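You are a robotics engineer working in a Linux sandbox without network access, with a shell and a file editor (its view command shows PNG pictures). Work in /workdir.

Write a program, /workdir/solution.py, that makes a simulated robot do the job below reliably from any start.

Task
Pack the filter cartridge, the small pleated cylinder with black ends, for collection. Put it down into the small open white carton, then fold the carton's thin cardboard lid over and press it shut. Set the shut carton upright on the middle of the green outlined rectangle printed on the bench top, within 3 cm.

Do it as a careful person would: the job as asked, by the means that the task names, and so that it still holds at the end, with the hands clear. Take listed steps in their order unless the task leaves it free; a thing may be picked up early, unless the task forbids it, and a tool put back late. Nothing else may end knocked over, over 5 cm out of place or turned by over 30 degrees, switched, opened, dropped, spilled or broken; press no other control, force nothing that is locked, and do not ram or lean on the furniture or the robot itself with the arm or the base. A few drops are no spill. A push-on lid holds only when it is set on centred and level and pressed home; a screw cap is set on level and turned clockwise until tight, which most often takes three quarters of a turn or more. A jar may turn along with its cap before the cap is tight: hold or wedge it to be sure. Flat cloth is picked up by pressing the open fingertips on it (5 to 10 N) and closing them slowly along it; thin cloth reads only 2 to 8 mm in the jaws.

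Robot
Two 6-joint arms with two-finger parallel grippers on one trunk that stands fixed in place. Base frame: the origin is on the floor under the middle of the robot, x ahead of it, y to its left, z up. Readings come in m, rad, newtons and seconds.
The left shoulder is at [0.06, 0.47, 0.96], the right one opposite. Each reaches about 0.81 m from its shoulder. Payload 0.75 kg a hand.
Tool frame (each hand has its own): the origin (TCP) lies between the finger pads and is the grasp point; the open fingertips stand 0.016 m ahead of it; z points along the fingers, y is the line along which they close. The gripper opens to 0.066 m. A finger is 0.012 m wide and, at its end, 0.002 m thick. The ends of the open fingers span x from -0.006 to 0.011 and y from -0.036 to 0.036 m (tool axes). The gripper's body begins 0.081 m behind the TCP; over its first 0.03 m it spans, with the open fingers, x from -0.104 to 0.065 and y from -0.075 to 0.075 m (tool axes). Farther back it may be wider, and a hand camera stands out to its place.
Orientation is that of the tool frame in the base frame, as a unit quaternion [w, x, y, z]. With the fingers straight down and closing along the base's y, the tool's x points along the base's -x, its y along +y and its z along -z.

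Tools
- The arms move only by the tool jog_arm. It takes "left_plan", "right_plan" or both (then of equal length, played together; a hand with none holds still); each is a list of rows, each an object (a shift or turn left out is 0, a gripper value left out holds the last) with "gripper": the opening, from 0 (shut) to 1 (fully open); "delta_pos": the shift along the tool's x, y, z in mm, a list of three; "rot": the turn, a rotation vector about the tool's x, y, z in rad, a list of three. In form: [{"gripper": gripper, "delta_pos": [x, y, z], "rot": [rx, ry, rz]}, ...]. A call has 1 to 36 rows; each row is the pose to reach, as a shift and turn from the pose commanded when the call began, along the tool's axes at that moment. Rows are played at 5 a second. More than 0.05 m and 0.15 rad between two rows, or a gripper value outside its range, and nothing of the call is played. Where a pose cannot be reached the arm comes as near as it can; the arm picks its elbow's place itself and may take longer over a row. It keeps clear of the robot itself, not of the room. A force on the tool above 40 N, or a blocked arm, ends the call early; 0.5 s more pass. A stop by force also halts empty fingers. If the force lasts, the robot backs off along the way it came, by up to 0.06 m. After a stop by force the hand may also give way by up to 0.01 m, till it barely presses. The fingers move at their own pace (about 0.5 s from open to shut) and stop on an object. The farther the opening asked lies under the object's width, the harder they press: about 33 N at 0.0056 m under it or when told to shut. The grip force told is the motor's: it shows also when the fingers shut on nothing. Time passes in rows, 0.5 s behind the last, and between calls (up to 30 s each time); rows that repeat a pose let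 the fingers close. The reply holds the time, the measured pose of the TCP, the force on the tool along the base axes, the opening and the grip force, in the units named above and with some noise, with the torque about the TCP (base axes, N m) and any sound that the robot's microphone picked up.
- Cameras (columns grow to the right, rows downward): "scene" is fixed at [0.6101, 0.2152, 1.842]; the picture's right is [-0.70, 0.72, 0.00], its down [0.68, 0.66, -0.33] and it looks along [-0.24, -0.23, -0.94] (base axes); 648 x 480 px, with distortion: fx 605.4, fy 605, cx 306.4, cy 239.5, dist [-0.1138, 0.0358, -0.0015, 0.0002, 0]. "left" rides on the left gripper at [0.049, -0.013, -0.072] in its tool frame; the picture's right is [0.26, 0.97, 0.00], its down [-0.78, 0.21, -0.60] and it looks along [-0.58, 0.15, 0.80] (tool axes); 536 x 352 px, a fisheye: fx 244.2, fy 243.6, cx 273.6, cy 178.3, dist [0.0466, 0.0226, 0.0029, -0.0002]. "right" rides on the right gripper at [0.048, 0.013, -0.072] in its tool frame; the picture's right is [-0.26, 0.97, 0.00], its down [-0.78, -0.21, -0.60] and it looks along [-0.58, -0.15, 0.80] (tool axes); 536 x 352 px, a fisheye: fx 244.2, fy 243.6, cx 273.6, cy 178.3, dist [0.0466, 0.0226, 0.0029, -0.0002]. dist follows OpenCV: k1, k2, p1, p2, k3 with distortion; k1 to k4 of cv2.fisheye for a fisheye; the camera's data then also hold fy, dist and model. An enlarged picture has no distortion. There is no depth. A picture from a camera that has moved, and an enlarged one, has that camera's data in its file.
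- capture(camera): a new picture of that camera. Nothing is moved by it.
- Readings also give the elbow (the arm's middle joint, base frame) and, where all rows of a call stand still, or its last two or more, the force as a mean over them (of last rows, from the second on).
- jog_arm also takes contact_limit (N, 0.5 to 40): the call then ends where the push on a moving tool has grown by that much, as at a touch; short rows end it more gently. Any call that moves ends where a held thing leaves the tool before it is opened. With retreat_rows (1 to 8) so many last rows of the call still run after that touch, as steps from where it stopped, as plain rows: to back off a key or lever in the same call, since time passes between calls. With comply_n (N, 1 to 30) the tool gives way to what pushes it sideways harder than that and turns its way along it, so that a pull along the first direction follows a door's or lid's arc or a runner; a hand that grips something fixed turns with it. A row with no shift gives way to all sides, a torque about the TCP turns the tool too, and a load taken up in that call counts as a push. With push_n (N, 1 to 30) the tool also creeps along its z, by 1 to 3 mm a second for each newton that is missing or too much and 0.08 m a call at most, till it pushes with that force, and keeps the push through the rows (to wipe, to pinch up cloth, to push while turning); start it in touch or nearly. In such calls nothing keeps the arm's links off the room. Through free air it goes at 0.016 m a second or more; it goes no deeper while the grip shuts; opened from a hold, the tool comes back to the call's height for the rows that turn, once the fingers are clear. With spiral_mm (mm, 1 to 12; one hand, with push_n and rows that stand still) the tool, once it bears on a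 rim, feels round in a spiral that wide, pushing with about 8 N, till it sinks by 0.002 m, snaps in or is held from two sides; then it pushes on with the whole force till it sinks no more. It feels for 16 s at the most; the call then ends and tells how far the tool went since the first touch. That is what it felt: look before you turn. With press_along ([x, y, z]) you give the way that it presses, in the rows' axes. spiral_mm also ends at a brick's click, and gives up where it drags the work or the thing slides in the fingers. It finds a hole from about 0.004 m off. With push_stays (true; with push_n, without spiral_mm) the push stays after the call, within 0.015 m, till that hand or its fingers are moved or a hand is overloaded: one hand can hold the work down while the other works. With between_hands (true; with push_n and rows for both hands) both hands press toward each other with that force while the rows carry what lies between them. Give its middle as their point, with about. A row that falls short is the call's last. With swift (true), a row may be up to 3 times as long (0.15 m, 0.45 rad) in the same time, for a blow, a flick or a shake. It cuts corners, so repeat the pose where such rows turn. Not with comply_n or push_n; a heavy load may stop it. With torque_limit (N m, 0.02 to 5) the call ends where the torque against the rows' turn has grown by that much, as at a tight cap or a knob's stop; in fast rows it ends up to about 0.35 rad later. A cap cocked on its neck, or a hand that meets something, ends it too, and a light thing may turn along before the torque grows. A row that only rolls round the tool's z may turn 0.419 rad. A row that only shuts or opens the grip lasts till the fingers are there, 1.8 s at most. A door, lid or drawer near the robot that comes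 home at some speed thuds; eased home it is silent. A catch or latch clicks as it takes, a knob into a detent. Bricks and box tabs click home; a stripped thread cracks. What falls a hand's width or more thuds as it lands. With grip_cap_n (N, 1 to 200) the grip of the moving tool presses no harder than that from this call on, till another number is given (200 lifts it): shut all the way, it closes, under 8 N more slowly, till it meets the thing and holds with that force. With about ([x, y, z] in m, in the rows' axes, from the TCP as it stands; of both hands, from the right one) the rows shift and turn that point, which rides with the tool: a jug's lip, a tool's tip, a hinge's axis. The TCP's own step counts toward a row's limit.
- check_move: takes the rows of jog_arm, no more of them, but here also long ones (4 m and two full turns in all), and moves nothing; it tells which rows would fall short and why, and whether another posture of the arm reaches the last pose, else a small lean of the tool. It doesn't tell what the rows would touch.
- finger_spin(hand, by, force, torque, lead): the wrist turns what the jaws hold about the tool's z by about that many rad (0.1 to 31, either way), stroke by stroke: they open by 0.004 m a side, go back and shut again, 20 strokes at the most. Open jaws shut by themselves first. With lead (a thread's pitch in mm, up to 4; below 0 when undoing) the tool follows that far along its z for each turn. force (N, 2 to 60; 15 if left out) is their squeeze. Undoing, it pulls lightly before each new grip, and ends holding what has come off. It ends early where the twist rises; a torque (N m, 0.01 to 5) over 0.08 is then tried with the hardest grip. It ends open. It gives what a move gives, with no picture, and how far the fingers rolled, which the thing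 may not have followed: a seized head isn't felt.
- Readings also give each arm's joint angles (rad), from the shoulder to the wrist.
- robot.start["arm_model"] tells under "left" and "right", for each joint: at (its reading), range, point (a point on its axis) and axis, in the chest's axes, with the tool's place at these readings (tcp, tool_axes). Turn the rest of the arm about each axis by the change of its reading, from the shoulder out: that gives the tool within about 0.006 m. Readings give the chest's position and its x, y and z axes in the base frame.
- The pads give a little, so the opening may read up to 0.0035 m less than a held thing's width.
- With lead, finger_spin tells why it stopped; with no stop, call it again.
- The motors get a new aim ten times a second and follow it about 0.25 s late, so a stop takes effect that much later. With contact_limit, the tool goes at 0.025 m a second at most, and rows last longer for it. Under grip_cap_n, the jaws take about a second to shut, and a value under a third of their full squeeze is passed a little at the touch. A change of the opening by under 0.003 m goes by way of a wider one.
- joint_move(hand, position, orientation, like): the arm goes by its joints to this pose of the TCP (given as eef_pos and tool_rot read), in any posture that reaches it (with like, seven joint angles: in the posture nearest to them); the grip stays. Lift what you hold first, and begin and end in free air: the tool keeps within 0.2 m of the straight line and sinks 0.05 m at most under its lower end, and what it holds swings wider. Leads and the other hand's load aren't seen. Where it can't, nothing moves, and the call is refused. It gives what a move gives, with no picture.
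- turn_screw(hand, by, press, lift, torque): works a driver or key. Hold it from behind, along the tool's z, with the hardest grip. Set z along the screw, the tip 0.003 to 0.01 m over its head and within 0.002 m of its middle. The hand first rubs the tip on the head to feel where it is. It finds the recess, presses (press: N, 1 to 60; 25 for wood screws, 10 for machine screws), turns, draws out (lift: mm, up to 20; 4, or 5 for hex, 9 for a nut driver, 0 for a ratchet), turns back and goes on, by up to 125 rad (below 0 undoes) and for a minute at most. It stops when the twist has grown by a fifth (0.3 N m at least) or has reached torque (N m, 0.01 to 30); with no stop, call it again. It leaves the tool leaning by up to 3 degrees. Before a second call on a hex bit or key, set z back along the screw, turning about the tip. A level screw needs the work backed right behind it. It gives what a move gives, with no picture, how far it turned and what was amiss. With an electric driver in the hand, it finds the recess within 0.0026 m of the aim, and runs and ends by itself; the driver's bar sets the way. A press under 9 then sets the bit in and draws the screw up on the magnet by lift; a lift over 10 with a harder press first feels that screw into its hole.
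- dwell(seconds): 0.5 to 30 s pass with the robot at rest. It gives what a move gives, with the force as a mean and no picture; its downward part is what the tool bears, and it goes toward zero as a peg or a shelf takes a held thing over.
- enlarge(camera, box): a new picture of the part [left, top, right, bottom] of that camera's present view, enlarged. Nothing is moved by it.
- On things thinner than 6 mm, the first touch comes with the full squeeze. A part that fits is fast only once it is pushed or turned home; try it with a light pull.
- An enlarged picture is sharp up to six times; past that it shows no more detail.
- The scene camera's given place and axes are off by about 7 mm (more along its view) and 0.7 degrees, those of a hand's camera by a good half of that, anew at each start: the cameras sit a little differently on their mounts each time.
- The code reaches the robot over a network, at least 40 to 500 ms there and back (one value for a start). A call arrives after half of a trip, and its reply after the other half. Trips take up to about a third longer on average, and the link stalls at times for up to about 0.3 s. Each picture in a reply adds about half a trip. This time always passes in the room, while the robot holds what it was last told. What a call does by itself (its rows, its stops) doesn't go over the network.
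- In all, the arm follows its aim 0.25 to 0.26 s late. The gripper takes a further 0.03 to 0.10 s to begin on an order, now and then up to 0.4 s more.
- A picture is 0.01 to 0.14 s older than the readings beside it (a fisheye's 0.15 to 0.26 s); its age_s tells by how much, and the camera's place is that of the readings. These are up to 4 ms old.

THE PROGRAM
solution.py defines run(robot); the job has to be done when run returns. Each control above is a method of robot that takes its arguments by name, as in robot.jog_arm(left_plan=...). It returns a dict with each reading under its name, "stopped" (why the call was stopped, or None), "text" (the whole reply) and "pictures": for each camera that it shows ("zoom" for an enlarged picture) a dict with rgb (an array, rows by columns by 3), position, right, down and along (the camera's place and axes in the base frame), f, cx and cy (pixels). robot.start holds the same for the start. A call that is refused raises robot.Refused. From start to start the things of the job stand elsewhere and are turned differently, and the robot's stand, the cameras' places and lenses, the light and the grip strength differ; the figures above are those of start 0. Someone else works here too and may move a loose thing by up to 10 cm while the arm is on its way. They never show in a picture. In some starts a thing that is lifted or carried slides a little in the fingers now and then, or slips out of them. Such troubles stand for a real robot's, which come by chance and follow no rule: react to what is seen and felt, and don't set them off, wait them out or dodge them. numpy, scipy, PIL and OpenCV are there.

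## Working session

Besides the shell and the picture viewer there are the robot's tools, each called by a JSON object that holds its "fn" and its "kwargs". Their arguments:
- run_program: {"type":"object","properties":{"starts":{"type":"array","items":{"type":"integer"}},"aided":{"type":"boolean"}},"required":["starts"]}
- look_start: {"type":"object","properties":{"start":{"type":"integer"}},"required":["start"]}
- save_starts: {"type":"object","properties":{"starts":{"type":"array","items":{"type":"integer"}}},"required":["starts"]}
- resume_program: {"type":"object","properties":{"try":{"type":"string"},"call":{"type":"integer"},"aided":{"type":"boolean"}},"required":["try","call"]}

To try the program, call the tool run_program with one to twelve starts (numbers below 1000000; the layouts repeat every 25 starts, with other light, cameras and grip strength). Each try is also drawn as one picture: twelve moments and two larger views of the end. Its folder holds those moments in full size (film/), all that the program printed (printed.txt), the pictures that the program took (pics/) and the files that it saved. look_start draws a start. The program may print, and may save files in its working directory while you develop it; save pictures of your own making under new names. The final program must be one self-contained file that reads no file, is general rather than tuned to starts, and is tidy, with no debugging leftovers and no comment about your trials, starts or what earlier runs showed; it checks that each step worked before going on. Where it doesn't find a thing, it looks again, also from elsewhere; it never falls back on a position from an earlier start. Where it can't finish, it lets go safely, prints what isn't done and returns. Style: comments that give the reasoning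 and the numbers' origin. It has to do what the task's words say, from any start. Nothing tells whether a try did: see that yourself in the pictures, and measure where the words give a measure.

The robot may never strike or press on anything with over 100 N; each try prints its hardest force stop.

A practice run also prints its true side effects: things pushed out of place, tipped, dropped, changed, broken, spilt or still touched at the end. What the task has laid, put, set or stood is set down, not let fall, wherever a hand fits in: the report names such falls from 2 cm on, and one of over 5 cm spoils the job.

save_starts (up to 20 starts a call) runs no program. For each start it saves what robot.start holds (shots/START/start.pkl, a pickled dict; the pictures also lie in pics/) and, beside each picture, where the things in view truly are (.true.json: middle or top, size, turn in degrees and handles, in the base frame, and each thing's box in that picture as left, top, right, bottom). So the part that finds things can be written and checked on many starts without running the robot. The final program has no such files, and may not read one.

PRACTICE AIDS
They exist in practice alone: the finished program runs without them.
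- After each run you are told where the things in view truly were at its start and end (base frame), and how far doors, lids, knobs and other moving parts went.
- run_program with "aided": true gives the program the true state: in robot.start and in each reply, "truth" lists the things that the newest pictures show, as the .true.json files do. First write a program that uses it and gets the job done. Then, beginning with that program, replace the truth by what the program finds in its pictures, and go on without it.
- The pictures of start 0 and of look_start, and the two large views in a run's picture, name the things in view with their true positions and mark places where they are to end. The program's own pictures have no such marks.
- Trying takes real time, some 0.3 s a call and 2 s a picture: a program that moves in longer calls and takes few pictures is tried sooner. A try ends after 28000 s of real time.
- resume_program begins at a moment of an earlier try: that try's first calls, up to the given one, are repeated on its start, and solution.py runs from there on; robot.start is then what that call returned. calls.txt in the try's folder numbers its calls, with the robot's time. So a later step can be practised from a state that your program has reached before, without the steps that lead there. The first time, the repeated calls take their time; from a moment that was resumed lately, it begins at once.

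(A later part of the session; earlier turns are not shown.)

```bash
cd /workdir/dev; cat p4_arm.py p5_plan.py
```

```text
# -------------------------------------------------------------------- the arms
class Arm:
    """One arm, steered in the frame of the scene camera's findings.

    The true tool pose is the one read, turned by twist about the TCP and moved by
    shift; both are renewed whenever the hand's camera sees a known thing."""

    # A joint comes to rest SAG below its command and FRICTION short of it (rad),
    # as measured on free moves.  The commands allow for both.
    SAG = np.array([0, 20, 4, 0, 6, 0]) / 1000
    FRICTION = np.array([3.5, 17, 10, 5, 4, 5]) / 1000

    def __init__(self, robot, hand):
        self.robot, self.hand = robot, hand
        self.twist, self.shift = np.eye(3), np.zeros(3)
        self.lens, self.lens_match = np.eye(4), 0.0     # where the camera truly sits on the hand
        self.sag, self.way = self.SAG, np.zeros(6)      # way: each joint's last direction
        self.hold = None                                # set while the fingers are at a thing
        self.trail = []                                 # the way it has come with a load
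        self.clicked = self.parked = self.low = False
        self.note(robot.start)
        self.aim, self.command = self.q, self.reading

    def note(self, reply):
        angles = np.array(reply[f"{self.hand}_joint angles"])[[0, 1, 3, 4, 5, 6]] * MIRROR[self.hand]
        self.reading = pose(forward(self.hand, angles)[:3, :3], reply[f"{self.hand}_eef_pos"])
        self.q, self.opening = joints_for(self.hand, self.reading), reply[f"{self.hand}_opening"]
        self.clicked |= any(line.startswith("heard") and "click" in line for line in reply["text"].splitlines())
        if reply["stopped"]:
            self.aim, self.way = self.q, np.zeros(6)
            self.command = forward(self.hand, self.compensated())
            raise Retry(f"the {self.hand} arm was stopped: {reply['stopped']}")

    def to_world(self, T):
        return pose(self.twist @ T[:3, :3], T[:3, 3] + self.shift)

    def from_world(self, T):
        return pose(self.twist.T @ T[:3, :3], T[:3, 3] - self.shift)

    @property
    def pose(self):
        return self.to_world(self.reading)

    @property
    def goal(self):
        return self.to_world(forward(self.hand, self.aim))

    def compensated(self):
        return self.aim - self.sag + self.FRICTION * self.way

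    def play(self, commands, gripper=None, **options):
        """Send tool poses as rows, filled in to keep within a row's and a call's limits."""
        commands = between([self.command, *commands], 0.04, 0.13)
        for first in range(0, len(commands), 36):
            part = commands[first:first + 36]
            rows = [{"delta_pos": (1000 * step[:3, 3]).tolist(), "rot": vector_of(step[:3, :3]).tolist()}
                    for step in inverse(self.command) @ part]
            if gripper is not None:
                rows[0]["gripper"] = gripper
            reply = self.robot.jog_arm(**{f"{self.hand}_plan": rows}, **options)
            self.command = part[-1]
            self.note(reply)

    def follow(self, angles):
        commands = []
        for q in angles:
            self.way, self.aim = np.clip(self.way + (q - self.aim) / 0.002, -1, 1), q
            commands.append(forward(self.hand, self.compensated()))
        if self.trail:
            self.trail.extend(angles)
        self.play(commands)

    def go(self, *poses, step=0.015):
        """Through these poses in straight lines, by this step every 0.2 s."""
        angles = joints_for(self.hand, between([forward(self.hand, self.aim), *map(self.from_world, poses)],
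                                               step, 0.1))
        if np.abs(np.diff([self.aim, *angles], axis=0)).max() > 1.5:
            raise Retry(f"the {self.hand} wrist would have to flip on the way")
        self.follow(angles)

    def settle(self, tolerance=0.002):
        """In free air: work off what is left between aim and reading."""
        for _ in range(3):
            if gap(self.pose, self.goal)[0] < tolerance:
                return
            error, before = self.aim - self.q, self.compensated()
            off = np.abs(error) > np.array([1.2, 1.5, 2, 5, 4, 8]) / 1000
            short = off & (error * self.way > 0)
            # A joint that fell short is asked for more; one that overshot is eased back.
            self.sag = self.sag - 0.6 * error * short
            self.way = np.where(off, np.sign(error) * np.where(short, 1, 0.8), self.way)
            self.play([forward(self.hand, before + part * (self.compensated() - before)) for part in (0.5, 0.8, 1)])

    def grip(self, opening, force=25):
        self.play([self.command] * 2, gripper=min(1.0, opening / MAX_OPENING), grip_cap_n=force)

    def swing(self, q):
        """A long move by the joints, high above the bench."""
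        before = self.aim, self.way, self.sag
        self.aim, self.way, self.sag = q, np.sign(q - self.q), self.SAG
        angles = self.compensated()
        T = forward(self.hand, angles)
        x, y, z, w = Rotation.from_matrix(T[:3, :3]).as_quat()
        try:
            reply = self.robot.joint_move(hand=self.hand, position=T[:3, 3].tolist(), orientation=[w, x, y, z],
                                          like=np.insert(angles * MIRROR[self.hand], 2, 0).tolist())
        except self.robot.Refused as refusal:
            self.aim, self.way, self.sag = before
            raise Retry(f"the {self.hand} arm cannot swing there: {refusal}") from refusal
        self.command = T
        self.note(reply)

    def come_to(self, T):
        """From the parking place to a pose over the bench, by way of one well above it."""
        q = joints_for(self.hand, self.from_world(T))
        self.parked = False
        self.swing(raised(q))
        self.low = True
        self.follow(np.linspace(raised(q), q, 7)[1:])

    def rise(self):
        if self.low:
            self.follow(np.linspace(self.aim, raised(self.aim), 7)[1:])
            self.low = False

    def holding(self):
        """Whether the jaws stand at the thing's width, less what the pads give."""
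        return max(self.hold.width - 0.0055, 0.0008) < self.opening < self.hold.width + 0.0025

    def let_go(self):
        """Open and back out.  A load that is still aloft first goes back to where it came from."""
        trail, self.trail = np.array(self.trail), []
        if len(trail):
            self.note(self.robot.dwell(seconds=1.0))
            if self.holding():
                self.follow(trail[np.abs(trail - self.q).sum(axis=1).argmin()::-1])
        self.grip(self.hold.opening)
        hold, self.hold = self.hold, None
        self.go(hold.clear_of(self.goal), step=0.008)

    def park(self):
        """Wait, empty and open, straight ahead of the shoulder and out of the view."""
        if self.hold is not None:
            self.let_go()
        self.rise()
        if not self.parked:
            self.swing(joints_for(self.hand, pose(tool_axes(0, 0), SHOULDER[self.hand] + [0.24, 0, 0.2])))
            self.parked, self.twist = True, np.eye(3)
        if self.opening < MAX_OPENING - 0.002:
            self.grip(MAX_OPENING)

    def convex_parts(self):
        """The outer half of each finger, as the cameras see it."""
        return [apply(self.pose, finger_corners(side, self.opening, sections))
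                for side in (-1, 1) for sections in (FINGER[2:], FINGER[1:3])]

    def view(self):
        """A picture from the hand's camera, once the arm is at rest."""
        self.note(self.robot.dwell(seconds=0.5))
        if self.lens_match < 0.6 and self.opening > MAX_OPENING - 0.002:
            self.find_lens()
        return View(self.robot, self.hand, self.pose @ self.lens @ inverse(self.reading)).ignore(self.convex_parts())

    def find_lens(self):
        """The camera sits some millimetres off its given place; the fingertips tell how."""
        picture = View(self.robot, self.hand).whole
        guesses = search(picture, fingers_outline, self.reading, (0.013,) * 3, [0 * UP], count=6, step=0.0012)
        score, fingers = best_fit(picture, fingers_outline, guesses, 0.003, rad(0.3))
        if score > max(self.lens_match, 0.48):
            self.lens, self.lens_match = inverse(fingers) @ self.reading, score

    def aim_at(self, thing, span, view=None):
        """Find a thing within span of its place with the hand's camera, and so the hand itself."""
        picture = (view or self.view()).close_up(thing.points, span)
        turns = turns_about_z(thing.turns if span > 0.015 else [0])
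        # The height is the surest part: the bench's is known, and the readings' is good to 0.005.
        leeway = ((span / 2, span / 2, 0.005), rad(3 if span > 0.015 else 2))
        guesses = search(picture, thing.outline, thing.pose, (span, span, 0.01), turns, step=span / 10)
        score, found = best_fit(picture, thing.outline, guesses, *leeway, thing.pose)
        true = thing.pose @ inverse(found) @ self.pose
        distance, angle = gap(true, self.reading)
        # Scene camera and readings together are off by 0.03 m and 6 degrees at most.
        if score < thing.least_match or distance > 0.04 or angle > rad(9):
            raise Retry(f"the {self.hand} hand does not find the {thing.name} where it was")
        self.twist, self.shift = true[:3, :3] @ self.reading[:3, :3].T, true[:3, 3] - self.reading[:3, 3]


# -------------------------------------------------------------------- planning
THINGS_HEIGHT = 0.055           # taken for all that is on the bench map: the trays are 0.05
MARGIN = 0.012                  # kept from other things wherever it can be
LOW, HIGH = 0.016, 0.076        # carrying heights: just off the bench, and over a carton's rim
YAWS = rad(np.arange(0, 360, 15))
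NO_POINTS = np.empty((0, 3))


class Hold:
    """One way for a hand to take a thing: the tool's pose and the way in and out."""

    def __init__(self, hand, heading, tilt, tips, opening, width, back=0.0, up=0.03, cost=0.0):
        self.hand, self.opening, self.width, self.back, self.up, self.cost = hand, opening, width, back, up, cost
        self.pose = tips_at(tool_axes(heading, tilt), tips)
        self.near = self.clear_of(self.pose)
        # The first look is taken from farther off and steeply enough to see the thing's top.
        axes = tool_axes(heading, np.clip(tilt, -rad(35), rad(35)))
        self.look = drawn_in(hand, tips_at(axes, [*tips[:2], BENCH_Z + 0.03] - 0.125 * axes[:, 2]))

    def clear_of(self, T):
        """The pose from which the fingers go in to T, and to which they come out."""
        return shifted(T, self.up * UP - self.back * unit(T[:3, 2] * [1, 1, 0]))

    def resembles(self, other):
        distance, angle = gap(self.pose, other.pose)
        return self.hand == other.hand and distance < 0.02 and angle < 0.45


def clamps(hand, T):
    """Across the carton's width from one end, flat enough to pass under the open lid."""
    return [Hold(hand, bearing(T[:3, 0]) + turn, rad(58), apply(T, [-0.024 * np.cos(turn), 0, 0.03]),
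                 MAX_OPENING, 2 * BOX_Y, back=0.033, up=0.006, cost=0.4) for turn in (0, np.pi)]


def carton_holds(hand, carton):
    T, yaw = carton.pose, bearing(carton.pose[:3, 0])
    holds = clamps(hand, T)
    for turn in (0, np.pi):
        for tilt in rad([-45, -30, -15, 0, 15, 30, 45]):
            if carton.lid < 30:
                holds.append(Hold(hand, yaw + turn, tilt, apply(T, [0, 0, 0.034]), MAX_OPENING, 2 * BOX_Y, up=0.04))
                continue
            # The open carton is pinched by its front wall or an end wall, 0.017 below the rim.
            walls = [(0, x, -BOX_Y + WALL / 2) for x in (0, -0.012, 0.012, -0.026, 0.026)]
            walls += [(np.pi / 2, end * (BOX_X - WALL / 2), y) for end in (-1, 1) for y in (0, -0.008, 0.008)]
            holds += [Hold(hand, yaw + turn + along, tilt, apply(T, [x, y, 0.044]), 0.024, WALL, up=0.032,
                           cost=4 * np.hypot(x, y) + 0.15 * abs(tilt)) for along, x, y in walls]
    return holds


def cartridge_holds(hand, cartridge):
    T = cartridge.pose
    if cartridge.standing:
        # By its upper half, so that the fingers' thin ends are all that enters the carton.
        return [Hold(hand, heading, tilt, T[:3, 3] + 0.0205 * UP + tool_axes(heading, tilt) @ [-0.003, 0, TIP],
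                     MAX_OPENING, 2 * CART_R, up=0.038, cost=0.2 * abs(tilt))
                for heading in YAWS for tilt in rad([-45, -30, -15, -8, 0, 10, 20, 30, 45])]
    # Taken aslant, a lying cartridge can be turned upright by tilting the other way.
    return [Hold(hand, bearing(T[:3, 2]) + turn, tilt, T[:3, 3] + tool_axes(bearing(T[:3, 2]) + turn, tilt)[:, 2] * 0.008,
                 MAX_OPENING, 2 * CART_R, up=0.04)
            for turn in (0, np.pi) for tilt in rad([-55, -45, -35, -15, 0, 15, 35, 45, 55])]


def standing_on(spots):
    return np.array([pose(rot_z(yaw), spot + CART_HALF * UP) for spot in spots for yaw in YAWS]).reshape(-1, 4, 4)


def in_tool_frames(poses, points):
    return (points - poses[:, None, :3, 3]) @ poses[:, :3, :3]


def from_frames(poses, points):
    return points @ np.swapaxes(poses[:, :3, :3], 1, 2) + poses[:, None, :3, 3]


def room_from(points, poses, opening):
    """The least distance between these points and a hand at any of these poses."""
    return distance_to_hand(in_tool_frames(np.array(poses), points), opening).min(initial=1.0)


def room_over(bench, points):
    return np.maximum(points[..., 2] - BENCH_Z - THINGS_HEIGHT, bench.at(bench.to_things, points) - 0.003).min()


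def hand_room(bench, others, poses, opening):
    """The room that a hand has at these poses: from the map, from other points, from the bench."""
    points = from_frames(np.array(poses), hand_points(opening))
    if points[..., 2].min() < BENCH_Z + 0.005:
        return -1.0
    return min(room_over(bench, points), room_from(others, poses, opening))


def load_room(bench, others, poses, thing):
    """The same for a carried thing at these poses of its own."""
    return min(room_over(bench, from_frames(poses, box_points(*thing.body, 0.03))),
               thing.distance(in_tool_frames(poses, others)).min(initial=1.0))


def unbroken(hand, poses):
    """Whether the arm can run through these closely spaced poses."""
    return np.isfinite(strain(hand, poses)).all() and np.abs(np.diff(joints_for(hand, poses), axis=0)).max() < 0.9


def usable(holds, bench, own, others):
    """The holds that the arms reach without touching anything, with strain added to their cost."""
    kept = []
    for hold in holds:
        effort = strain(hold.hand, np.array([hold.pose, hold.near])).max()
        if np.isinf(effort):
            continue
        approach = between([hold.look, hold.look, hold.near], 0.03, 0.2)
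        entry = between([hold.near, hold.near, hold.pose], 0.012, 0.2)
        if not unbroken(hold.hand, approach) or room_from(own, entry, hold.opening) < 0.0015:
            continue
        # Before the first look the hand may be 0.02 m off, so it needs more room there.
        room = min(hand_room(bench, others, entry, hold.opening),
                   hand_room(bench, np.vstack([own, others]), approach[:1], MAX_OPENING) - 0.012,
                   hand_room(bench, others, approach, hold.opening))
        if room > 0.002 and room_from(own, approach, hold.opening) > 0.0015:
            hold.cost += effort + max(0, 1 - room / (1.5 * MARGIN))
            kept.append(hold)
    return kept


def detours(a, b, around):
    """Level ways from a to b as two waypoints each: straight, then round a thing, the shortest first."""
    yield (a + b) / 2, (a + b) / 2
    yield b, b
    if around is not None:
        inner, outer = (around * [1, 1, 0] + ring(radius, a[2], 12) for radius in (0.11, 0.15))
        for ways in (zip(inner, inner), [(outer[(i + k) % 12], inner[i]) for i in range(12) for k in (-2, 2)]):
            yield from sorted(ways, key=lambda way: np.linalg.norm(np.diff([a, *way, b], axis=0), axis=1).sum())[:8]


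def routes(start, goal, heights, around):
    """Ways to carry a thing from one pose to another, as closely spaced poses of the thing.

    It is lifted to the first height and rises to the second at the last waypoint.  On the
    way it is turned about the vertical, either way round, and about its own y to stand it up."""
    turn = wrap(bearing(goal[:3, 1]) - bearing(start[:3, 1]))
    tip = vector_of(start[:3, :3].T @ rot_z(-turn) @ goal[:3, :3])
    a, b = start[:3, 3], goal[:3, 3]
    low, high = np.outer(heights, UP)
    for first, last in detours(a, b, around):
        places = np.array([a + low, first + low, last + low, last + high, b + high])
        turned = np.array([0, 0, 0, 0, 1] if first is b else [0, 0.5, 0.75, 0.75, 1])
        for spin in (turn, turn - np.copysign(2 * np.pi, turn)):
            marks = np.cumsum([0, *np.maximum(np.linalg.norm(np.diff(places, axis=0), axis=1) / 0.02,
                                              np.diff(turned) * (abs(spin) + np.linalg.norm(tip)) / 0.2) + 1e-6])
            at = np.union1d(marks, np.arange(0, marks[-1]))
            chain = np.array([np.interp(at, marks, column) for column in (*places.T, turned)]).T
            yield np.array([pose(rot_z(part * spin) @ start[:3, :3] @ rot_of(part * tip), place)
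                            for *place, part in chain])


def plan_carry(bench, thing, holds, goals, costs, other, height, into=False):
    """The cheapest (hold, route, goal) that takes a thing to one of these goals, or None.

    With into, the goals lie within the other thing, which is the carton."""
    if not holds or not len(goals):
        return None
    others = NO_POINTS if other is None else other.points
    around = None if other is None else other.pose[:3, 3]
    heights = (height, HIGH if into else height)
    grips = [inverse(thing.pose) @ hold.pose for hold in holds]
    lifted = goals + pose(np.eye(3), max(heights[1], 0.035) * UP) - np.eye(4)
    table = []
    for hold, grip in zip(holds, grips):
        roll = np.abs(joints_for(hold.hand, goals @ grip) - joints_for(hold.hand, hold.pose))[:, 3:].sum(axis=1)
        table.append(costs + hold.cost + 0.08 * roll
                     + np.maximum(strain(hold.hand, goals @ grip), strain(hold.hand, lifted @ grip)))
    table, pairs = np.array(table), []
    for h, g in zip(*np.unravel_index(np.argsort(table, axis=None), table.shape)):
        if np.isinf(table[h, g]) or len(pairs) == 400:
            break
        hold, end = holds[h], goals[g] @ grips[h]
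        leaving = [end, shifted(end, 0.06 * UP) if into else hold.clear_of(end)]
        if hand_room(bench, others, leaving, RELEASE if into else hold.opening) > (0.003 if into else MARGIN):
            pairs.append((hold, grips[h], goals[g]))
    # The best pairs are much alike, so a spread of the later ones is tried too.
    for hold, grip, goal in pairs[:12] + pairs[12::1 + len(pairs) // 25]:
        # A thing that stands close to another may leave with no more room than it has.
        start = shifted(thing.pose, height * UP)[None]
        least = min(MARGIN, load_room(bench, others, start, thing), hand_room(bench, others, start @ grip, hold.width))
        for route in routes(thing.pose, goal, heights, around):
            if (load_room(bench, others, route, thing) > least - 0.001 and unbroken(hold.hand, route @ grip)
                    and hand_room(bench, others, route @ grip, hold.width) > least - 0.001):
                return hold, route, goal
    return None


# ------------------------------------------------------ where the carton should stand
RELEASE = 0.044                 # opening that frees the cartridge and still fits in the carton
FOLD_STYLES = ((-112, 45), (-125, 45), (-100, 45), (-112, 55), (-125, 55))


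def fold_pose(style, lid, off=0.0):
    """The shut left fingers on the lid's outside, 0.05 from the hinge, in the carton frame.

    Wide open, the lid's edge rides on the fingers' flank, so the tips keep farther off."""
    off += np.interp(lid, [0, 50, 90, 130, 150], [0.003, 0.004, 0.005, 0.012, 0.015])
    return tips_at(tool_axes(*rad(style)), apply(lid_frame(lid), [0.003, -0.05, off]))


def fold_path(style, lid):
    """Poses in the carton frame: to look from, 0.03 short of the lid, and along its arc."""
    lid = max(lid, 45)
    short = shifted(fold_pose(style, lid), 0.03 * lid_frame(min(lid, 90))[:3, 2])
    arc = [fold_pose(style, angle) for angle in np.linspace(lid, 0, 1 + int(lid / 6))]
    return np.array([shifted(short, -0.06 * short[:3, 2]), short, *arc])


def plan_fold(bench, carton, clamp):
    """The left hand's best path for shutting the carton in this clamp, as (cost, path)."""
    holder = apply(clamp.pose, hand_points(clamp.width))
    options = [(np.inf, None)]
    for rank, style in enumerate(FOLD_STYLES):
        path = carton.pose @ fold_path(style, carton.lid)
        if unbroken("left", path) and hand_room(bench, holder, path, 0) > MARGIN:
            options.append((clamp.cost + strain("left", path).max() + 0.1 * rank, path))
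    return min(options, key=lambda option: option[0])


def fold_costs(bench, poses, lid):
    """How well each of these carton poses would suit the folding."""
    clamp = clamps("right", np.eye(4))[0]
    right = np.max([strain("right", poses @ T) for T in (clamp.pose, clamp.near)], axis=0)
    # A carton that is drawn by one wall may land 8 degrees askew, which should still do.
    right += np.max([strain("right", poses @ pose(rot_z(turn), 0) @ clamp.near) for turn in rad([-8, 8])],
                    axis=0).clip(max=1.5) / 2
    left = np.min([np.max([strain("left", poses @ T) for T in fold_path(style, lid)[[0, 1, 5, -1]]], axis=0)
                   for style in FOLD_STYLES[:2]], axis=0)
    # The right hand's camera hangs low behind the clamped end.
    behind = bench.at(bench.to_things, from_frames(poses, np.array([[-0.09, 0, 0], [-0.15, 0, 0]]))).min(axis=1)
    return np.where(behind > 0.05, right + left, np.inf)


def pack_costs(poses, lid, cartridge, holds):
    """The same for putting the cartridge in, with one of these holds on it."""
    inside = Carton(np.eye(4), lid).points
    costs, cheapest = np.full(len(poses), np.inf), {}
    for hold in sorted(holds, key=lambda hold: -hold.cost):
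        cheapest[hold.hand, round(hold.pose[2, 0], 2)] = hold
    for hold in cheapest.values():
        grip = pose(rot_z(-bearing(hold.pose[:3, 1])), 0) @ shifted(hold.pose, -cartridge.pose[:3, 3])
        for yaw in YAWS:
            put = pose(rot_z(yaw), (FLOOR + CART_HALF) * UP) @ grip
            if room_from(inside, [put, shifted(put, 0.06 * UP)], RELEASE) > 0.004:
                costs = np.minimum(costs, hold.cost + strain(hold.hand, poses @ shifted(put, HIGH * UP)))
    # The way in is long if the lid stands between.
    costs += 1.5 * np.maximum(np.sum(unit(cartridge.pose[:3, 3] - poses[:, :3, 3]) * poses[:, :3, 1], axis=1) - 0.3, 0)
    # Carton and lid must leave the hand room to fetch the cartridge.
    apart = np.linalg.norm(from_frames(poses, np.array([[0, 0, 0], [0, 0.04, 0]]))[..., :2]
                           - cartridge.pose[:2, 3], axis=2).min(axis=1)
    return np.where(apart > 0.11, costs + 10 * np.maximum(0.14 - apart, 0), np.inf)
```

```bash
cd /workdir/dev; cat p6_task.py
```

```text
# --------------------------------------------------------------------- the job
ROUNDS = 24                     # a plain run takes four or five


class Job:
    def __init__(self, robot):
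        self.robot = robot
        self.arms = {hand: Arm(robot, hand) for hand in HANDS}
        self.mark = self.bench = self.carton = self.cartridge = None
        self.expected = {"carton": None, "cartridge": None}     # where to look first
        self.likely_lid = LID_OPEN
        self.packed = self.shut = self.delivered = False
        self.tried, self.unsuited = [], []      # holds used and carton poses given up so far
        self.missed = []                        # where a hand found nothing
        self.bold = False                       # set when there was no plan of the gentlest kind

    # ---- looking
    def views(self, scene):
        """The scene camera's view and then, for what that does not show, the hands' from above."""
        yield scene
        places = [("left", (0.38, 0.3)), ("left", (0.42, 0.08)), ("right", (0.42, -0.08)), ("right", (0.42, -0.28))]
        if self.carton is not None:
            behind = self.carton.pose[:2, 3] + 0.05 * unit(self.carton.pose[:2, 3] - scene.whole.eye[:2])
            places.insert(0, ("left" if behind[1] > 0 else "right", behind))
        for hand, place in places:
            arm = self.arms[hand]
            axes = tool_axes(bearing(place - SHOULDER[hand][:2]), rad(15))
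            arm.come_to(drawn_in(hand, pose(axes, [*place, BENCH_Z] - 0.19 * axes[:, 2])))
            if self.carton is not None and np.linalg.norm(self.carton.pose[:2, 3] - place) < 0.1:
                with suppress(Retry):
                    arm.aim_at(self.carton, 0.03)
            yield arm.view()
            arm.park()

    def survey(self):
        """With the hands out of the way, find everything afresh."""
        for arm in self.arms.values():
            arm.park()
        scene = View(self.robot, "scene")
        self.carton = self.cartridge = None
        for view in self.views(scene):
            if self.mark is None:
                self.mark = find_mark(view.whole)
            missed = self.missed if view is scene else []
            if self.carton is None:
                self.note_carton(find_carton(view, self.expected["carton"], self.likely_lid, missed))
            if self.carton is not None and self.cartridge is None:
                self.note_cartridge(view, missed)
            if self.mark is not None and self.cartridge is not None:
                break
        else:
            self.missed = []
            raise Retry("the rectangle, the carton or the cartridge is not to be seen")
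        for arm in self.arms.values():
            arm.park()
        self.bench = Bench(scene.whole, self.mark, [self.carton, self.cartridge])
        self.expected = {"carton": self.carton.pose, "cartridge": self.cartridge.pose}
        self.likely_lid = self.carton.lid
        self.delivered = self.shut and self.off_centre() < 0.02

    def note_carton(self, carton):
        before = self.expected["carton"]
        if carton is not None and carton.lid <= 30 and before is not None:
            # From above, a nearly shut carton looks the same either way round.
            flip = np.pi * (carton.pose[:3, 0] @ before[:3, 0] < 0)
            carton = Carton(carton.pose @ pose(rot_z(flip), 0), 0 if self.shut else carton.lid)
        self.shut = self.shut and (carton is None or carton.lid == 0)
        self.carton = carton

    def note_cartridge(self, view, missed):
        carton = self.carton
        if self.packed and carton.lid < 75:         # the lid hides what was seen to be in there
            self.cartridge = Cartridge(standing_at(carton.pose[:2, 3], BENCH_Z + FLOOR))
            return
        places = [lambda: find_cartridge(view, carton, self.expected["cartridge"], missed),
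                  lambda: find_inside(view, carton)]
        for find in places[::-1] if self.packed else places:
            self.cartridge = find()
            if self.cartridge is not None:
                self.packed = carton.contains(self.cartridge.pose[:3, 3])
                return

    def off_centre(self):
        return np.linalg.norm(self.carton.pose[:2, 3] - self.mark[:2, 3])

    # ---- handling
    def usable(self, holds, own, others):
        """A hold that comes up again has failed before, so it costs more each time."""
        holds = usable(holds, self.bench, own, others)
        for hold in holds:
            hold.cost += 0.7 * sum(map(hold.resembles, self.tried))
        return holds

    def plan(self, thing, holds, goals, costs, other, into=False):
        """Things travel just off the bench, where a slip does no harm, unless there is no such way."""
        low = LOW if thing is self.carton or thing.standing else 2 * LOW
        plan = plan_carry(self.bench, thing, holds, goals, costs, other, low, into)
        if plan is None and self.bold:
            plan = plan_carry(self.bench, thing, holds, goals, costs, other, HIGH, into)
        return plan

    def take(self, hold, thing):
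        """Aim, go in and grip.  Gives the arm and its pose in the thing's frame."""
        arm = self.arms[hold.hand]
        self.tried.append(hold)
        arm.come_to(hold.look)
        self.missed.append(thing.pose)
        arm.aim_at(thing, 0.03)
        self.missed = []
        if hold.opening < MAX_OPENING:
            arm.grip(hold.opening)
        # Half of the play that the fingers have on each side of the thing.
        tolerance = min((hold.opening - hold.width) / 4, 0.004)
        for _ in range(3):
            arm.go(hold.near)
            arm.settle(tolerance)
            arm.aim_at(thing, 0.01)
            error = apply(inverse(hold.near), arm.pose[:3, 3])
            if abs(error[1]) < tolerance and np.linalg.norm(error) < 0.006:
                break
        arm.hold = hold
        arm.go(hold.pose, step=0.006)
        if gap(arm.pose, hold.pose)[0] > 0.011:
            raise Retry(f"the fingers met something on the way to the {thing.name}")
        arm.grip(0, 15 if hold.width == 2 * BOX_Y else 25)      # gently on the hollow carton
        if not arm.holding():
            raise Retry(f"the fingers did not close on the {thing.name}")
        arm.trail = [arm.aim]
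        return arm, inverse(thing.pose) @ arm.pose

    def set_down(self, arm, grip, route, goal):
        """Carry along the route and lower a little past the bench, which the soft arm gives."""
        arm.go(*route @ grip)
        arm.settle(0.004)
        arm.go(shifted(goal @ grip, -0.004 * UP), step=0.005)
        arm.trail = []

    def move(self, thing, plan):
        """Carry out a plan, if there is one."""
        if plan is None:
            return False
        hold, route, goal = plan
        print(f"Moving the {thing.name} with the {hold.hand} hand.")
        arm, grip = self.take(hold, thing)
        self.expected[thing.name] = goal
        self.set_down(arm, grip, route, goal)
        return True

    # ---- step 1: bring carton and cartridge within easy reach
    def carton_places(self):
        """Poses for the carton: clear of the bench's things, of the rectangle's middle and of where it is."""
        spots = self.bench.spots(0.078)
        spots = spots[np.linalg.norm(spots - self.mark[:3, 3], axis=1) > 0.08]
        poses = np.array([carton_at(spot, yaw) for spot in spots for yaw in YAWS])
        avoided = [self.carton.pose] + ([] if self.bold else self.unsuited)
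        return poses[np.min([self.remoteness(poses, T) for T in avoided], axis=0) > 0.5]

    @staticmethod
    def remoteness(poses, T):
        """Distance and turn in one figure: 1 for each 0.1 m and for each radian."""
        turn = np.arccos(np.clip(poses[:, :3, 1] @ T[:3, 1], -1, 1))
        return np.linalg.norm(poses[:, :3, 3] - T[:3, 3], axis=1) / 0.1 + turn

    def move_carton(self, poses, costs, stages=None):
        """To the cheapest pose in reach; failing that, to one of the stages on the way there."""
        carton, loose = self.carton, None if self.packed else self.cartridge
        if not np.isfinite(costs).any():
            return False
        # Only for want of any other hold may the inner finger nudge the packed cartridge aside.
        own = np.vstack([carton.points, self.cartridge.points]) if self.packed and not self.bold else carton.points
        holds = self.usable([hold for hand in HANDS for hold in carton_holds(hand, carton)], own,
                            NO_POINTS if loose is None else loose.points)
        choices = [(poses, costs + 0.08 * self.remoteness(poses, carton.pose))]
        if stages is not None:
            best = poses[costs.argmin()]
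            left_over = self.remoteness(stages, best)
            nearer = left_over < self.remoteness(carton.pose[None], best) - 0.4
            choices.append((stages, np.where(nearer, left_over, np.inf)))
        for goals, costs in choices:
            if loose is not None:
                costs = np.where(np.linalg.norm(goals[:, :2, 3] - loose.pose[:2, 3], axis=1) > 0.1, costs, np.inf)
            fair = np.isfinite(costs)
            if self.move(carton, self.plan(carton, holds, goals[fair], costs[fair], loose)):
                self.unsuited.append(carton.pose)
                return True
        return False

    def cartridge_holds(self, others):
        holds = [hold for hand in HANDS for hold in cartridge_holds(hand, self.cartridge)]
        return self.usable(holds, NO_POINTS, others)

    def cartridge_places(self, apart):
        """Spots for the cartridge at least this far from the carton."""
        spots = self.bench.spots(0.06)
        return spots[np.linalg.norm(spots - self.carton.pose[:3, 3], axis=1) > apart]

    def handiness(self, spots, hand):
        """As a cost: an arm works best 0.4 m from its shoulder, and the left has more bench to itself."""
        return (8 * np.abs(np.linalg.norm(spots - SHOULDER[hand], axis=1) - 0.4) + 2 * (hand == "right")
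                + 2 * np.linalg.norm(spots - self.cartridge.pose[:3, 3], axis=1))

    def move_cartridge(self):
        """Stand it on a handier spot; if it lies awkwardly, first turn it where it lies."""
        cartridge, holds = self.cartridge, self.cartridge_holds(self.carton.points)
        spots = self.cartridge_places(0.15)
        if cartridge.standing:
            spots = spots[np.linalg.norm(spots - cartridge.pose[:3, 3], axis=1) > 0.06]
        goals = standing_on(spots)
        plan = self.plan(cartridge, holds, goals, self.handiness(goals[:, :3, 3], "left"), self.carton)
        for hand in HANDS:
            if plan is None and not cartridge.standing and len(spots):
                goals = np.array([lying_at(spot, bearing(SHOULDER[hand] - spot) + turn)
                                  for spot in spots for turn in rad([-60, 60])])
                costs = self.handiness(goals[:, :3, 3], hand)
                better = (costs < costs.min() + 1) & (self.remoteness(goals, cartridge.pose) > 0.5)
                plan = self.plan(cartridge, holds, goals[better], costs[better], self.carton)
        if plan is not None:
            self.unsuited = []
        return self.move(cartridge, plan)

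    # ---- step 2: pack
    def pack(self):
        """Put the cartridge in, or make the one move that this needs first."""
        bench, carton, cartridge = self.bench, self.carton, self.cartridge
        if not cartridge.standing and self.move_cartridge():
            return True
        plan, poses = None, self.carton_places()
        packing, folding = np.full(len(poses), np.inf), fold_costs(bench, poses, carton.lid)
        if cartridge.standing:
            goals = np.array([carton.pose @ pose(rot_z(yaw), (FLOOR + CART_HALF) * UP) for yaw in YAWS])
            plan = self.plan(cartridge, self.cartridge_holds(carton.points), goals, 0, carton, into=True)
            # Once the carton has been moved twice, moving it again is unlikely to help.
            weary = len(self.unsuited) >= 2
            if plan is not None and (weary or all(map(self.plan_fold, self.carton_give_or_take()))):
                return self.insert(*plan)
            if weary and self.move_cartridge():
                return True
            packing = pack_costs(poses, carton.lid, cartridge, self.cartridge_holds(NO_POINTS))
        # The carton is best moved while empty, to where it can be both filled and shut.
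        if self.move_carton(poses, packing + folding):
            return True
        if plan is not None:
            return self.insert(*plan)
        return (self.move_carton(poses, packing + np.minimum(folding, 3), poses)
                or self.move_cartridge() or self.move_carton(poses, folding, poses))

    def insert(self, hold, route, goal):
        print(f"Putting the cartridge in with the {hold.hand} hand.")
        arm, grip = self.take(hold, self.cartridge)
        hold.opening, hold.up = RELEASE, 0.06
        arm.go(*route @ grip)
        for span in (0.024, 0.01):
            arm.settle()
            view = arm.view()
            held = self.in_hand(arm, view, grip)
            view.ignore([Cartridge(arm.pose @ held).points])
            try:
                arm.aim_at(self.carton, span, view)
            except Retry:
                self.set_aside(arm, grip)
                raise
            # Centre the cartridge as it now sits in the fingers, and find how low it hangs.
            end = goal @ grip
            sits = Cartridge(end @ held)
            end = shifted(end, [*(goal - sits.pose)[:2, 3], BENCH_Z + FLOOR - sits.points[:, 2].min()])
            arm.go(shifted(end, (BOX_H - FLOOR + 0.012) * UP), step=0.008)
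        arm.go(shifted(end, -0.002 * UP), step=0.006)
        if arm.pose[2, 3] > end[2, 3] + 0.012:
            raise Retry("the cartridge did not go down into the carton")
        arm.trail, self.packed, self.unsuited = [], True, []
        return True

    def set_aside(self, arm, grip):
        """The carton may now be 0.1 m off in any direction: stand the cartridge beyond that."""
        goals = standing_on(self.cartridge_places(0.2))
        tools = goals @ grip
        costs = strain(arm.hand, tools) + 0.1 * np.abs(joints_for(arm.hand, tools) - arm.aim).sum(axis=1)
        for i in np.argsort(costs)[:np.isfinite(costs).sum()]:
            if hand_room(self.bench, NO_POINTS, tools[[i]], MAX_OPENING) > MARGIN:
                above = shifted(goals[i], 2 * LOW * UP)
                arm.rise()
                arm.come_to(above @ grip)
                self.expected["cartridge"] = goals[i]
                self.set_down(arm, grip, above[None], goals[i])
                return

    @staticmethod
    def in_hand(arm, view, grip):
        """The cartridge's pose in the tool frame: it may have slid since it was gripped."""
        guess = Cartridge(arm.pose @ inverse(grip))
        picture = view.close_up(guess.points, 0.015)
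        swings = [angle * arm.pose[:3, 1] for angle in rad([-24, -12, 0, 12, 24])]
        guesses = search(picture, cartridge_outline, guess.pose, (0.009, 0.009, 0.012), swings, step=0.0015)
        score, found = best_fit(picture, cartridge_outline, guesses, 0.005, rad(8), guess.pose)
        return inverse(arm.pose) @ (found if score > 0.35 else guess.pose)

    # ---- step 3: shut
    def carton_give_or_take(self):
        """The carton as the next look may find it: a few millimetres off."""
        return [Carton(shifted(self.carton.pose, shift), self.carton.lid) for shift in ring(0.003, 0, 4)]

    def plan_fold(self, carton):
        """The right hand's clamp and the left hand's path, if the carton's place suits both."""
        for clamp in self.usable(clamps("right", carton.pose)[:1], carton.points, NO_POINTS):
            cost, path = plan_fold(self.bench, carton, clamp)
            if cost < (9 if self.bold else 1.8) and self.off_centre() > 0.05:
                return clamp, path
        return None

    def close(self):
        """Shut the lid, or first move the carton to where that can be done."""
        plan = self.plan_fold(self.carton)
        if plan is None:
            poses = self.carton_places()
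            return self.move_carton(poses, fold_costs(self.bench, poses, self.carton.lid), poses)
        print("Folding the lid over.")
        (hold, path), left = plan, self.arms["left"]
        right, grip = self.take(hold, self.carton)
        left.come_to(drawn_in("left", path[0]))
        left.aim_at(self.carton, 0.024)
        left.grip(0)
        left.go(path[1])
        left.settle()
        left.clicked, self.likely_lid = False, 0
        left.go(*path[2:], step=0.008)
        # The arm gives about 2 mm for each newton, so these depths press with some 6 and 14 N.
        for depth in (0.012, 0.028):
            left.go(shifted(path[-1], -depth * UP), step=0.004)
            left.go(shifted(path[-1], 0.035 * UP), step=0.01)
            flat = self.lid_seen_by(right) == 0
            if flat and left.clicked:
                break
        if not flat:
            raise Retry("the lid is not down")
        self.shut, self.carton = True, Carton(self.carton.pose, 0)
        left.park()
        plan = self.plan(self.carton, [hold], self.on_mark(), 0, None)
        if plan is not None:
            print("Setting the carton on the rectangle.")
            self.expected["carton"] = plan[2]
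            self.set_down(right, grip, *plan[1:])
        return True

    def lid_seen_by(self, arm):
        """How far the folded lid stands ajar.  The clamping hand's camera faces the carton's end,
        where even a small gap shows."""
        picture = arm.view().close_up(self.carton.points, 0.01)
        body = carton_outline(None)
        guesses = search(picture, body, self.carton.pose, (0.006,) * 3, [0 * UP], count=3, step=0.001)
        leeway = (0.003, rad(2))
        seen = best_fit(picture, body, guesses, *leeway)[1]
        return fit_lid(picture, [seen], range(0, 46, 5), None, leeway).lid

    # ---- step 4: deliver
    def on_mark(self):
        return np.array([carton_at(self.mark[:2, 3], yaw) for yaw in YAWS])

    def deliver(self):
        return self.move_carton(self.on_mark(), np.zeros(len(YAWS)), self.carton_places())

    def still_to_do(self):
        steps = (("the cartridge is not in the carton", self.packed), ("the lid is not shut", self.shut),
                 ("the carton is not on the middle of the rectangle", self.delivered))
        return [words for words, done in steps if not done]


def run(robot):
    job, stuck = Job(robot), 0
    for _ in range(ROUNDS):
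        try:
            job.survey()
            if job.delivered:
                print(f"Done: the shut carton stands {1000 * job.off_centre():.0f} mm from the rectangle's middle.")
                return
            step = job.deliver if job.shut else job.close if job.packed else job.pack
            stuck = 0 if step() else stuck + 1
            job.bold = stuck > 0
        except Retry as trouble:
            print(f"Looking again: {trouble}.")
        if stuck == 2:
            break
    for arm in job.arms.values():
        with suppress(Retry):
            arm.park()
    print("Not finished: " + "; ".join(job.still_to_do()) + ".")
```

```bash
cd /workdir/dev; cat p9_debug.py p8_lay.py t16.py t5.py t4.py t3.py ev.sh lg.sh
```

```text
# ---- development hooks
import pickle, time
DBG = []; TRUTH = {}; CLOCK = [0]
np.set_printoptions(linewidth=200, suppress=True, precision=1)
def _draw(pic, items, label, W=330, H=250):
    im = pic.rgb.astype(np.uint8).copy(); im[pic.blocked > 0] = im[pic.blocked > 0] // 4 * 3 + np.array([0, 0, 50], np.uint8)
    k = min(W / im.shape[1], H / im.shape[0]); im = cv2.resize(im, None, fx=k, fy=k, interpolation=cv2.INTER_AREA)
    for o, T in items:
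        for u, v in (place_outline(pic, o, T)[1] + .5) * k - .5:
            if 0 <= u < im.shape[1] - 1 and 0 <= v < im.shape[0] - 1: im[int(round(v)), int(round(u))] = (255, 0, 0)
    o = np.zeros((H, W, 3), np.uint8); o[:im.shape[0], :im.shape[1]] = im[:H, :W]
    cv2.putText(o, f'{len(DBG)} {label}', (4, 14), 0, 0.45, (255, 0, 255), 1, 16); DBG.append(o)
LAST = {}; LINES = []
def log(*a): LINES.append('%5.1f ' % CLOCK[0] + ' '.join(str(x) for x in a))
_print = print
def print(*a): log('>>', *a); _print(*a)
_best_fit = best_fit
def best_fit(picture, outline, *a):
    r = _best_fit(picture, outline, *a); LAST['fit'] = (picture, outline, *r); return r
REC = []
def rec(kind, p, **k):
    REC.append(dict(kind=kind, n=len(DBG) - 1, png=cv2.imencode('.png', p.rgb.astype(np.uint8))[1], blocked=cv2.imencode('.png', p.blocked)[1], focal=p.focal, centre=p.centre, axes=p.axes, eye=p.eye, **k))
_fit_lid = fit_lid
def fit_lid(picture, *a):
    c = _fit_lid(picture, *a); s = carton_proof(picture, c); _draw(picture, [(c.outline, c.pose)], 'lid %d %.2f' % (c.lid, s)); log('fit_lid', len(DBG) - 1, c.lid, '%.2f' % s); return c
_fit_cartridge = fit_cartridge
def fit_cartridge(picture, m, span, floor, *a):
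    s, c = _fit_cartridge(picture, m, span, floor, *a); _draw(picture, [(c.outline, c.pose)], 'cart %.2f' % s)
    log('fit_cart', len(DBG) - 1, 'inside' if floor > BENCH_Z else 'bench', c.standing, '%.2f %.2f' % (s, looks_like_cartridge(picture, c.pose))); return s, c
def _wrap(cls, name, after, static=False):
    f = getattr(cls, name)
    def g(*a, **k):
        ok = False; r = None
        try: r = f(*a, **k); ok = True; return r
        finally: after(ok, r, *a, **k)
    setattr(cls, name, staticmethod(g) if static else g)
def _aim(ok, r, arm, thing, span, view=None):
    p, o, s, T = LAST['fit']; _draw(p, [(o, T)], f'{arm.hand} {thing.name} %.2f' % s)
    rec('aim', p, hand=arm.hand, name=thing.name, pose=thing.pose, lid=getattr(thing, 'lid', None), span=span, reading=arm.reading, found=T, ok=ok, score=s, after=arm.pose, holding=bool(arm.trail))
    log('aim', len(DBG) - 1, arm.hand, thing.name, ok, '%.2f' % s, 'd', (T - thing.pose)[:3, 3] * 1e3, 'shift', arm.shift * 1e3, 'twist', np.degrees(vector_of(arm.twist)))
_wrap(Arm, 'aim_at', _aim)
_wrap(Arm, 'find_lens', lambda ok, r, arm: log('lens', arm.hand, '%.2f' % LAST['fit'][2], arm.lens[:3, 3] * 1e3))
def _err(tag):
    return lambda ok, r, arm, *a, **k: log(tag, arm.hand, 'at', arm.pose[:3, 3] * 1e3, 'err', (arm.pose - arm.goal)[:3, 3] * 1e3, 'F', LAST.get(arm.hand), 'op %.1f' % (arm.opening * 1e3), 'click' * arm.clicked)
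for n in ('go', 'settle', 'grip'): _wrap(Arm, n, _err(n))
def _hand(ok, r, arm, view, grip):
    p, o, s, T = LAST['fit']; _draw(p, [(o, T)], 'in hand %.2f' % s); D = r @ grip
    rec('hand', p, tool=arm.pose, grip=grip, found=T, score=s)
    log('in_hand', len(DBG) - 1, '%.2f' % s, (r - inverse(grip))[:3, 3] * 1e3, np.degrees(vector_of(D[:3, :3])))
_wrap(Job, 'in_hand', _hand, True)
def _survey(ok, r, job):
    if ok: log('SURVEY carton', job.carton.pose[:2, 3] * 1e3, '%.0f' % np.degrees(bearing(job.carton.pose[:3, 0])), job.carton.lid, 'cart', job.cartridge.pose[:2, 3] * 1e3, job.cartridge.standing, 'packed', job.packed, 'shut', job.shut, 'mark', job.mark[:2, 3] * 1e3, TRUTH or '')
_wrap(Job, 'survey', _survey)
_plan_carry = plan_carry
def plan_carry(bench, thing, holds, goals, *a, **k):
    t = time.time(); r = _plan_carry(bench, thing, holds, goals, *a, **k)
    log('plan', thing.name, len(holds), len(goals), '%.1fs' % (time.time() - t), r and (r[0].hand, 'w%.0f' % (r[0].width * 1e3), 'tilt %.0f' % np.degrees(np.arcsin(-r[0].pose[2, 0])), 'cost %.1f' % r[0].cost, 'to', r[2][:2, 3] * 1e3, '%.0f' % np.degrees(bearing(r[2][:3, 1]) - np.pi / 2), 'n', len(r[1]), 'h %.0f' % ((r[1][0] - thing.pose)[2, 3] * 1e3)))
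    return r
class _Spy:
    def __init__(s, robot): s._r = robot
    def __getattr__(s, n):
        f = getattr(s._r, n)
        if n in ('start', 'Refused'): return f
        def g(**k):
            r = f(**k); CLOCK[0] = r.get('t', CLOCK[0])
            for h in HANDS:
                if h + '_contact_force' in r: LAST[h] = np.round(r[h + '_contact_force']).astype(int)
            extra = [l for l in r['text'].split('\n') if not l.startswith(('t:', 'left', 'right', 'chest')) and l.strip()]
            if n in ('jog_arm', 'joint_move', 'dwell') and (extra or r['stopped']): log('  !', n, r['stopped'], extra)
            for t in r.get('truth', []):
                if 'top' not in t and ('carton' in t['name'] or 'filter' in t['name']): TRUTH[t['name'][-6:]] = t.get('now', (t['centre'], t.get('yaw'), t.get('tilt')))
            return r
        return g
_run = run
def run(robot):
    try: _run(_Spy(robot))
    finally:
        open('log.txt', 'w').write('\n'.join(LINES) + '\n'); pickle.dump(DBG, open('dbg.pkl', 'wb')); pickle.dump(REC, open('rec.pkl', 'wb'))

# ---- practice only: lay the cartridge down first
_run_plain = run
def run(robot):
    def lay(robot):
        job = Job(robot); rng = np.random.default_rng(int(robot.start['left_eef_pos'][0] * 1e5))
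        for _ in range(4):
            try:
                job.survey()
                if not job.cartridge.standing: break
                spots = job.cartridge_places(0.1); spots = spots[np.linalg.norm(spots - job.cartridge.pose[:3, 3], axis=1) < 0.08]
                goals = np.array([lying_at(s, y, BENCH_Z + 0.008) for s in spots for y in YAWS])
                H = [h for h in job.cartridge_holds(job.carton.points) if abs(h.pose[2, 0]) > 0.45]
                for h in sorted(H, key=lambda h: h.cost + rng.uniform(0, 1))[:25]:
                    k = Cartridge(pose(rot_z(bearing(h.pose[:3, 1]) - np.pi / 2 + np.pi * (h.pose[2, 0] * rng.choice([-1, 1]) < 0)), job.cartridge.pose[:3, 3]))
                    if job.move(k, _plan_carry(job.bench, k, [h], goals, rng.uniform(0, 3, len(goals)), job.carton, 0.03)): break
            except Retry as e: print('lay', e)
        for a in job.arms.values(): a.park()
        robot.start = robot.dwell(seconds=0.5); print('--- laid')
        _run(robot)
    try: lay(_Spy(robot))
    finally:
        open('log.txt', 'w').write('\n'.join(LINES) + '\n'); pickle.dump(DBG, open('dbg.pkl', 'wb')); pickle.dump(REC, open('rec.pkl', 'wb'))
# replay cartridge finding on saved scene pictures and on every saved scene zoom that shows it
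exec(open('t4.py').read().split("if __name__")[0])
exec(open('t3.py').read().split("if __name__")[0].split('\n',1)[1])
def one(f):
    p=Picture(load(f)); out=[]
    for T,turns in ((standing_at((0, 0)), [0]), (lying_at((0, 0), 0), np.arange(0, 180, 15))):
        out.append([('%.2f*%.2f'%(match(p,cartridge_outline,g),looks_like_cartridge(p,g)),np.round(g[:2,3]*1e3).astype(int).tolist()) for g in sweep(p,cartridge_outline,looks_like_cartridge,T,turns_about_z(turns))[:3]])
    return f[8:],out
J=[]
for r,idx in (('14',(3,4,5)),('17',(2,)),('22',(2,4)),('24',(2,3))):
    F=sorted(glob.glob(f'../runs/017_start{r}/pics/*scene.png'),key=lambda f:int(f.split('/')[-1].split('_')[0])); J+=[F[i] for i in idx]
from multiprocessing import Pool
for r in Pool(2).map(one,J): print(*r)
exec(open('t4.py').read().split("if __name__")[0])
import time
class V:
    def __init__(s,f): s.f=f
    def close_up(s,*a): return Picture(load(s.f))
_f=fit_cartridge
def fit_cartridge(*a):
    global R; R=_f(*a); return R
E=[];Pk=[]
for d in sorted(glob.glob('../runs/01[34]*')):
    for c,z,l in surveys(d):
        if c.lid<60: continue
        packed='packed True' in l; t=time.time()
        k=find_inside(V(z[-1] if packed else z[0]),c); (Pk if packed else E).append('%.2f%s'%(R[0],'' if R[1].standing else 'L'))
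        if packed and not R[1].standing: print(d,z[-1],apply(inverse(c.pose),R[1].pose[:3,3])*1e3,np.degrees(bearing(c.pose[:3,:3].T@R[1].pose[:3,2])),time.time()-t)
print('empty',*E); print('packed',*Pk)
exec(open('r1.py').read())
import json,re
def load(f):
    d=json.load(open(f[:-3]+'json')); d['rgb']=cv2.imread(f)[...,::-1]; return d
def surveys(d):
    S=[l for l in open(d+'/log.txt') if 'SURVEY' in l]; F=sorted(glob.glob(d+'/pics/*.png')); idx=[i for i,f in enumerate(F) if 'scene' in f][1:]
    if len(S)!=len(idx): return
    for l,i in zip(S,idx):
        w=l.replace('[',' ').replace(']',' ').split(); z=[]
        for f in F[i+1:]:
            if 'zoom' not in f: break
            z.append(f)
        yield Carton(carton_at((float(w[3])/1e3,float(w[4])/1e3),rad(float(w[5]))),int(w[6])),z,l
if __name__=='__main__':
  for d in sorted(glob.glob('../runs/01[34]*')):
    for c,z,l in surveys(d):
        if c.lid<60: continue
        p=Picture(load(z[0])); out=[]
        for lid in range(120,146,5):
            o=carton_outline(lid); T=refine(p,o,c.pose,*ON_BENCH); out.append(evidence(p,o,T))
        if np.argmax(out)!=2 or c.lid!=130 or sorted(out)[-2]>0.9*max(out): print(d[8:],z[0][-12:-9],c.lid,np.round(out))
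exec(open('r1.py').read())
def dr(p,o,T,label,W=460,H=340):
    im=p.rgb[...,::-1].astype(np.uint8).copy(); im[p.blocked>0]=im[p.blocked>0]//4*3+np.array([50,0,0],np.uint8)
    k=min(W/im.shape[1],H/im.shape[0]); im=cv2.resize(im,None,fx=k,fy=k,interpolation=cv2.INTER_AREA)
    for u,v in (place_outline(p,o,T)[1]+.5)*k-.5:
        if 0<=u<im.shape[1]-1 and 0<=v<im.shape[0]-1: im[int(round(v)),int(round(u))]=(0,0,255)
    c=np.zeros((H,W,3),np.uint8); c[:im.shape[0],:im.shape[1]]=im[:H,:W]; cv2.putText(c,label,(4,14),0,0.5,(255,0,255),1,16); return c
if __name__=='__main__':
  rows=[]
  for name,r in recs('014*'):
    for nm,n,lid in (('014_start10',14,140),('014_start13',5,135),('014_start12',23,135)):
        if name==nm and r['n']==n and r['kind']=='aim':
            p=pic_of(r); span=r['span']; leeway=((span/2,span/2,0.005),rad(3)); o=carton_outline(lid)
            rows.append(np.vstack([dr(p,carton_outline(r['lid']),r['found'],nm+' %d'%r['lid']),dr(p,o,refine(p,o,r['found'],*leeway,r['pose']),str(lid))]))
  cv2.imwrite('../pics/a.png',np.hstack(rows))
#!/bin/bash
# compact event view of runs
for d in ../runs/$1; do echo "== $(basename $d)"; python3 - $d <<'P'
import sys,re
out=[]
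for l in open(sys.argv[1]+'/log.txt'):
    w=l.replace('[',' ').replace(']',' ').split()
    if len(w)<2: continue
    if w[1]=='aim': out.append(f"{w[2]}{w[3][0]}{'K' if w[4]=='cartridge' else 'C'}{'' if w[5]=='True' else '!!'} {w[6][1:]} d"+','.join('%.0f'%float(x) for x in w[8:11]))
    elif w[1]=='in_hand': out.append(f"{w[2]}H {w[3][1:]} "+','.join('%.0f'%float(x) for x in w[4:10]))
    elif w[1]=='!': out.append('click' if 'click' in l and 'None' in l else l.strip()[:200])
    elif w[1]=='lens': out.append('lens'+w[3][1:])
    elif w[1]=='fit_lid': out.append(f"{w[2]}L{w[3]} {w[4][1:]}")
    elif w[1]=='fit_cart': out.append(f"{w[2]}{w[3][0]}{'' if w[4]=='True' else 'ly'} {w[5][1:]}")
    elif w[1]=='>>': out.append('\n '+w[0]+' '+(' '.join(w[2:]) if w[2] in('Looking','Not') else ' '.join(w[2:5]))+':')
print(' | '.join(out).replace(': |',':').replace('| \n','\n'))
P
done
#!/bin/bash
# short log view: lg.sh run [full]
f=../runs/$1/log.txt
if [ "$2" = full ]; then cut -c1-210 $f; else grep -v -E ' (go|settle|grip|lens) ' $f | sed -e 's/array//g' -e "s/'//g" -e 's/  */ /g' | cut -c1-200; fi
```

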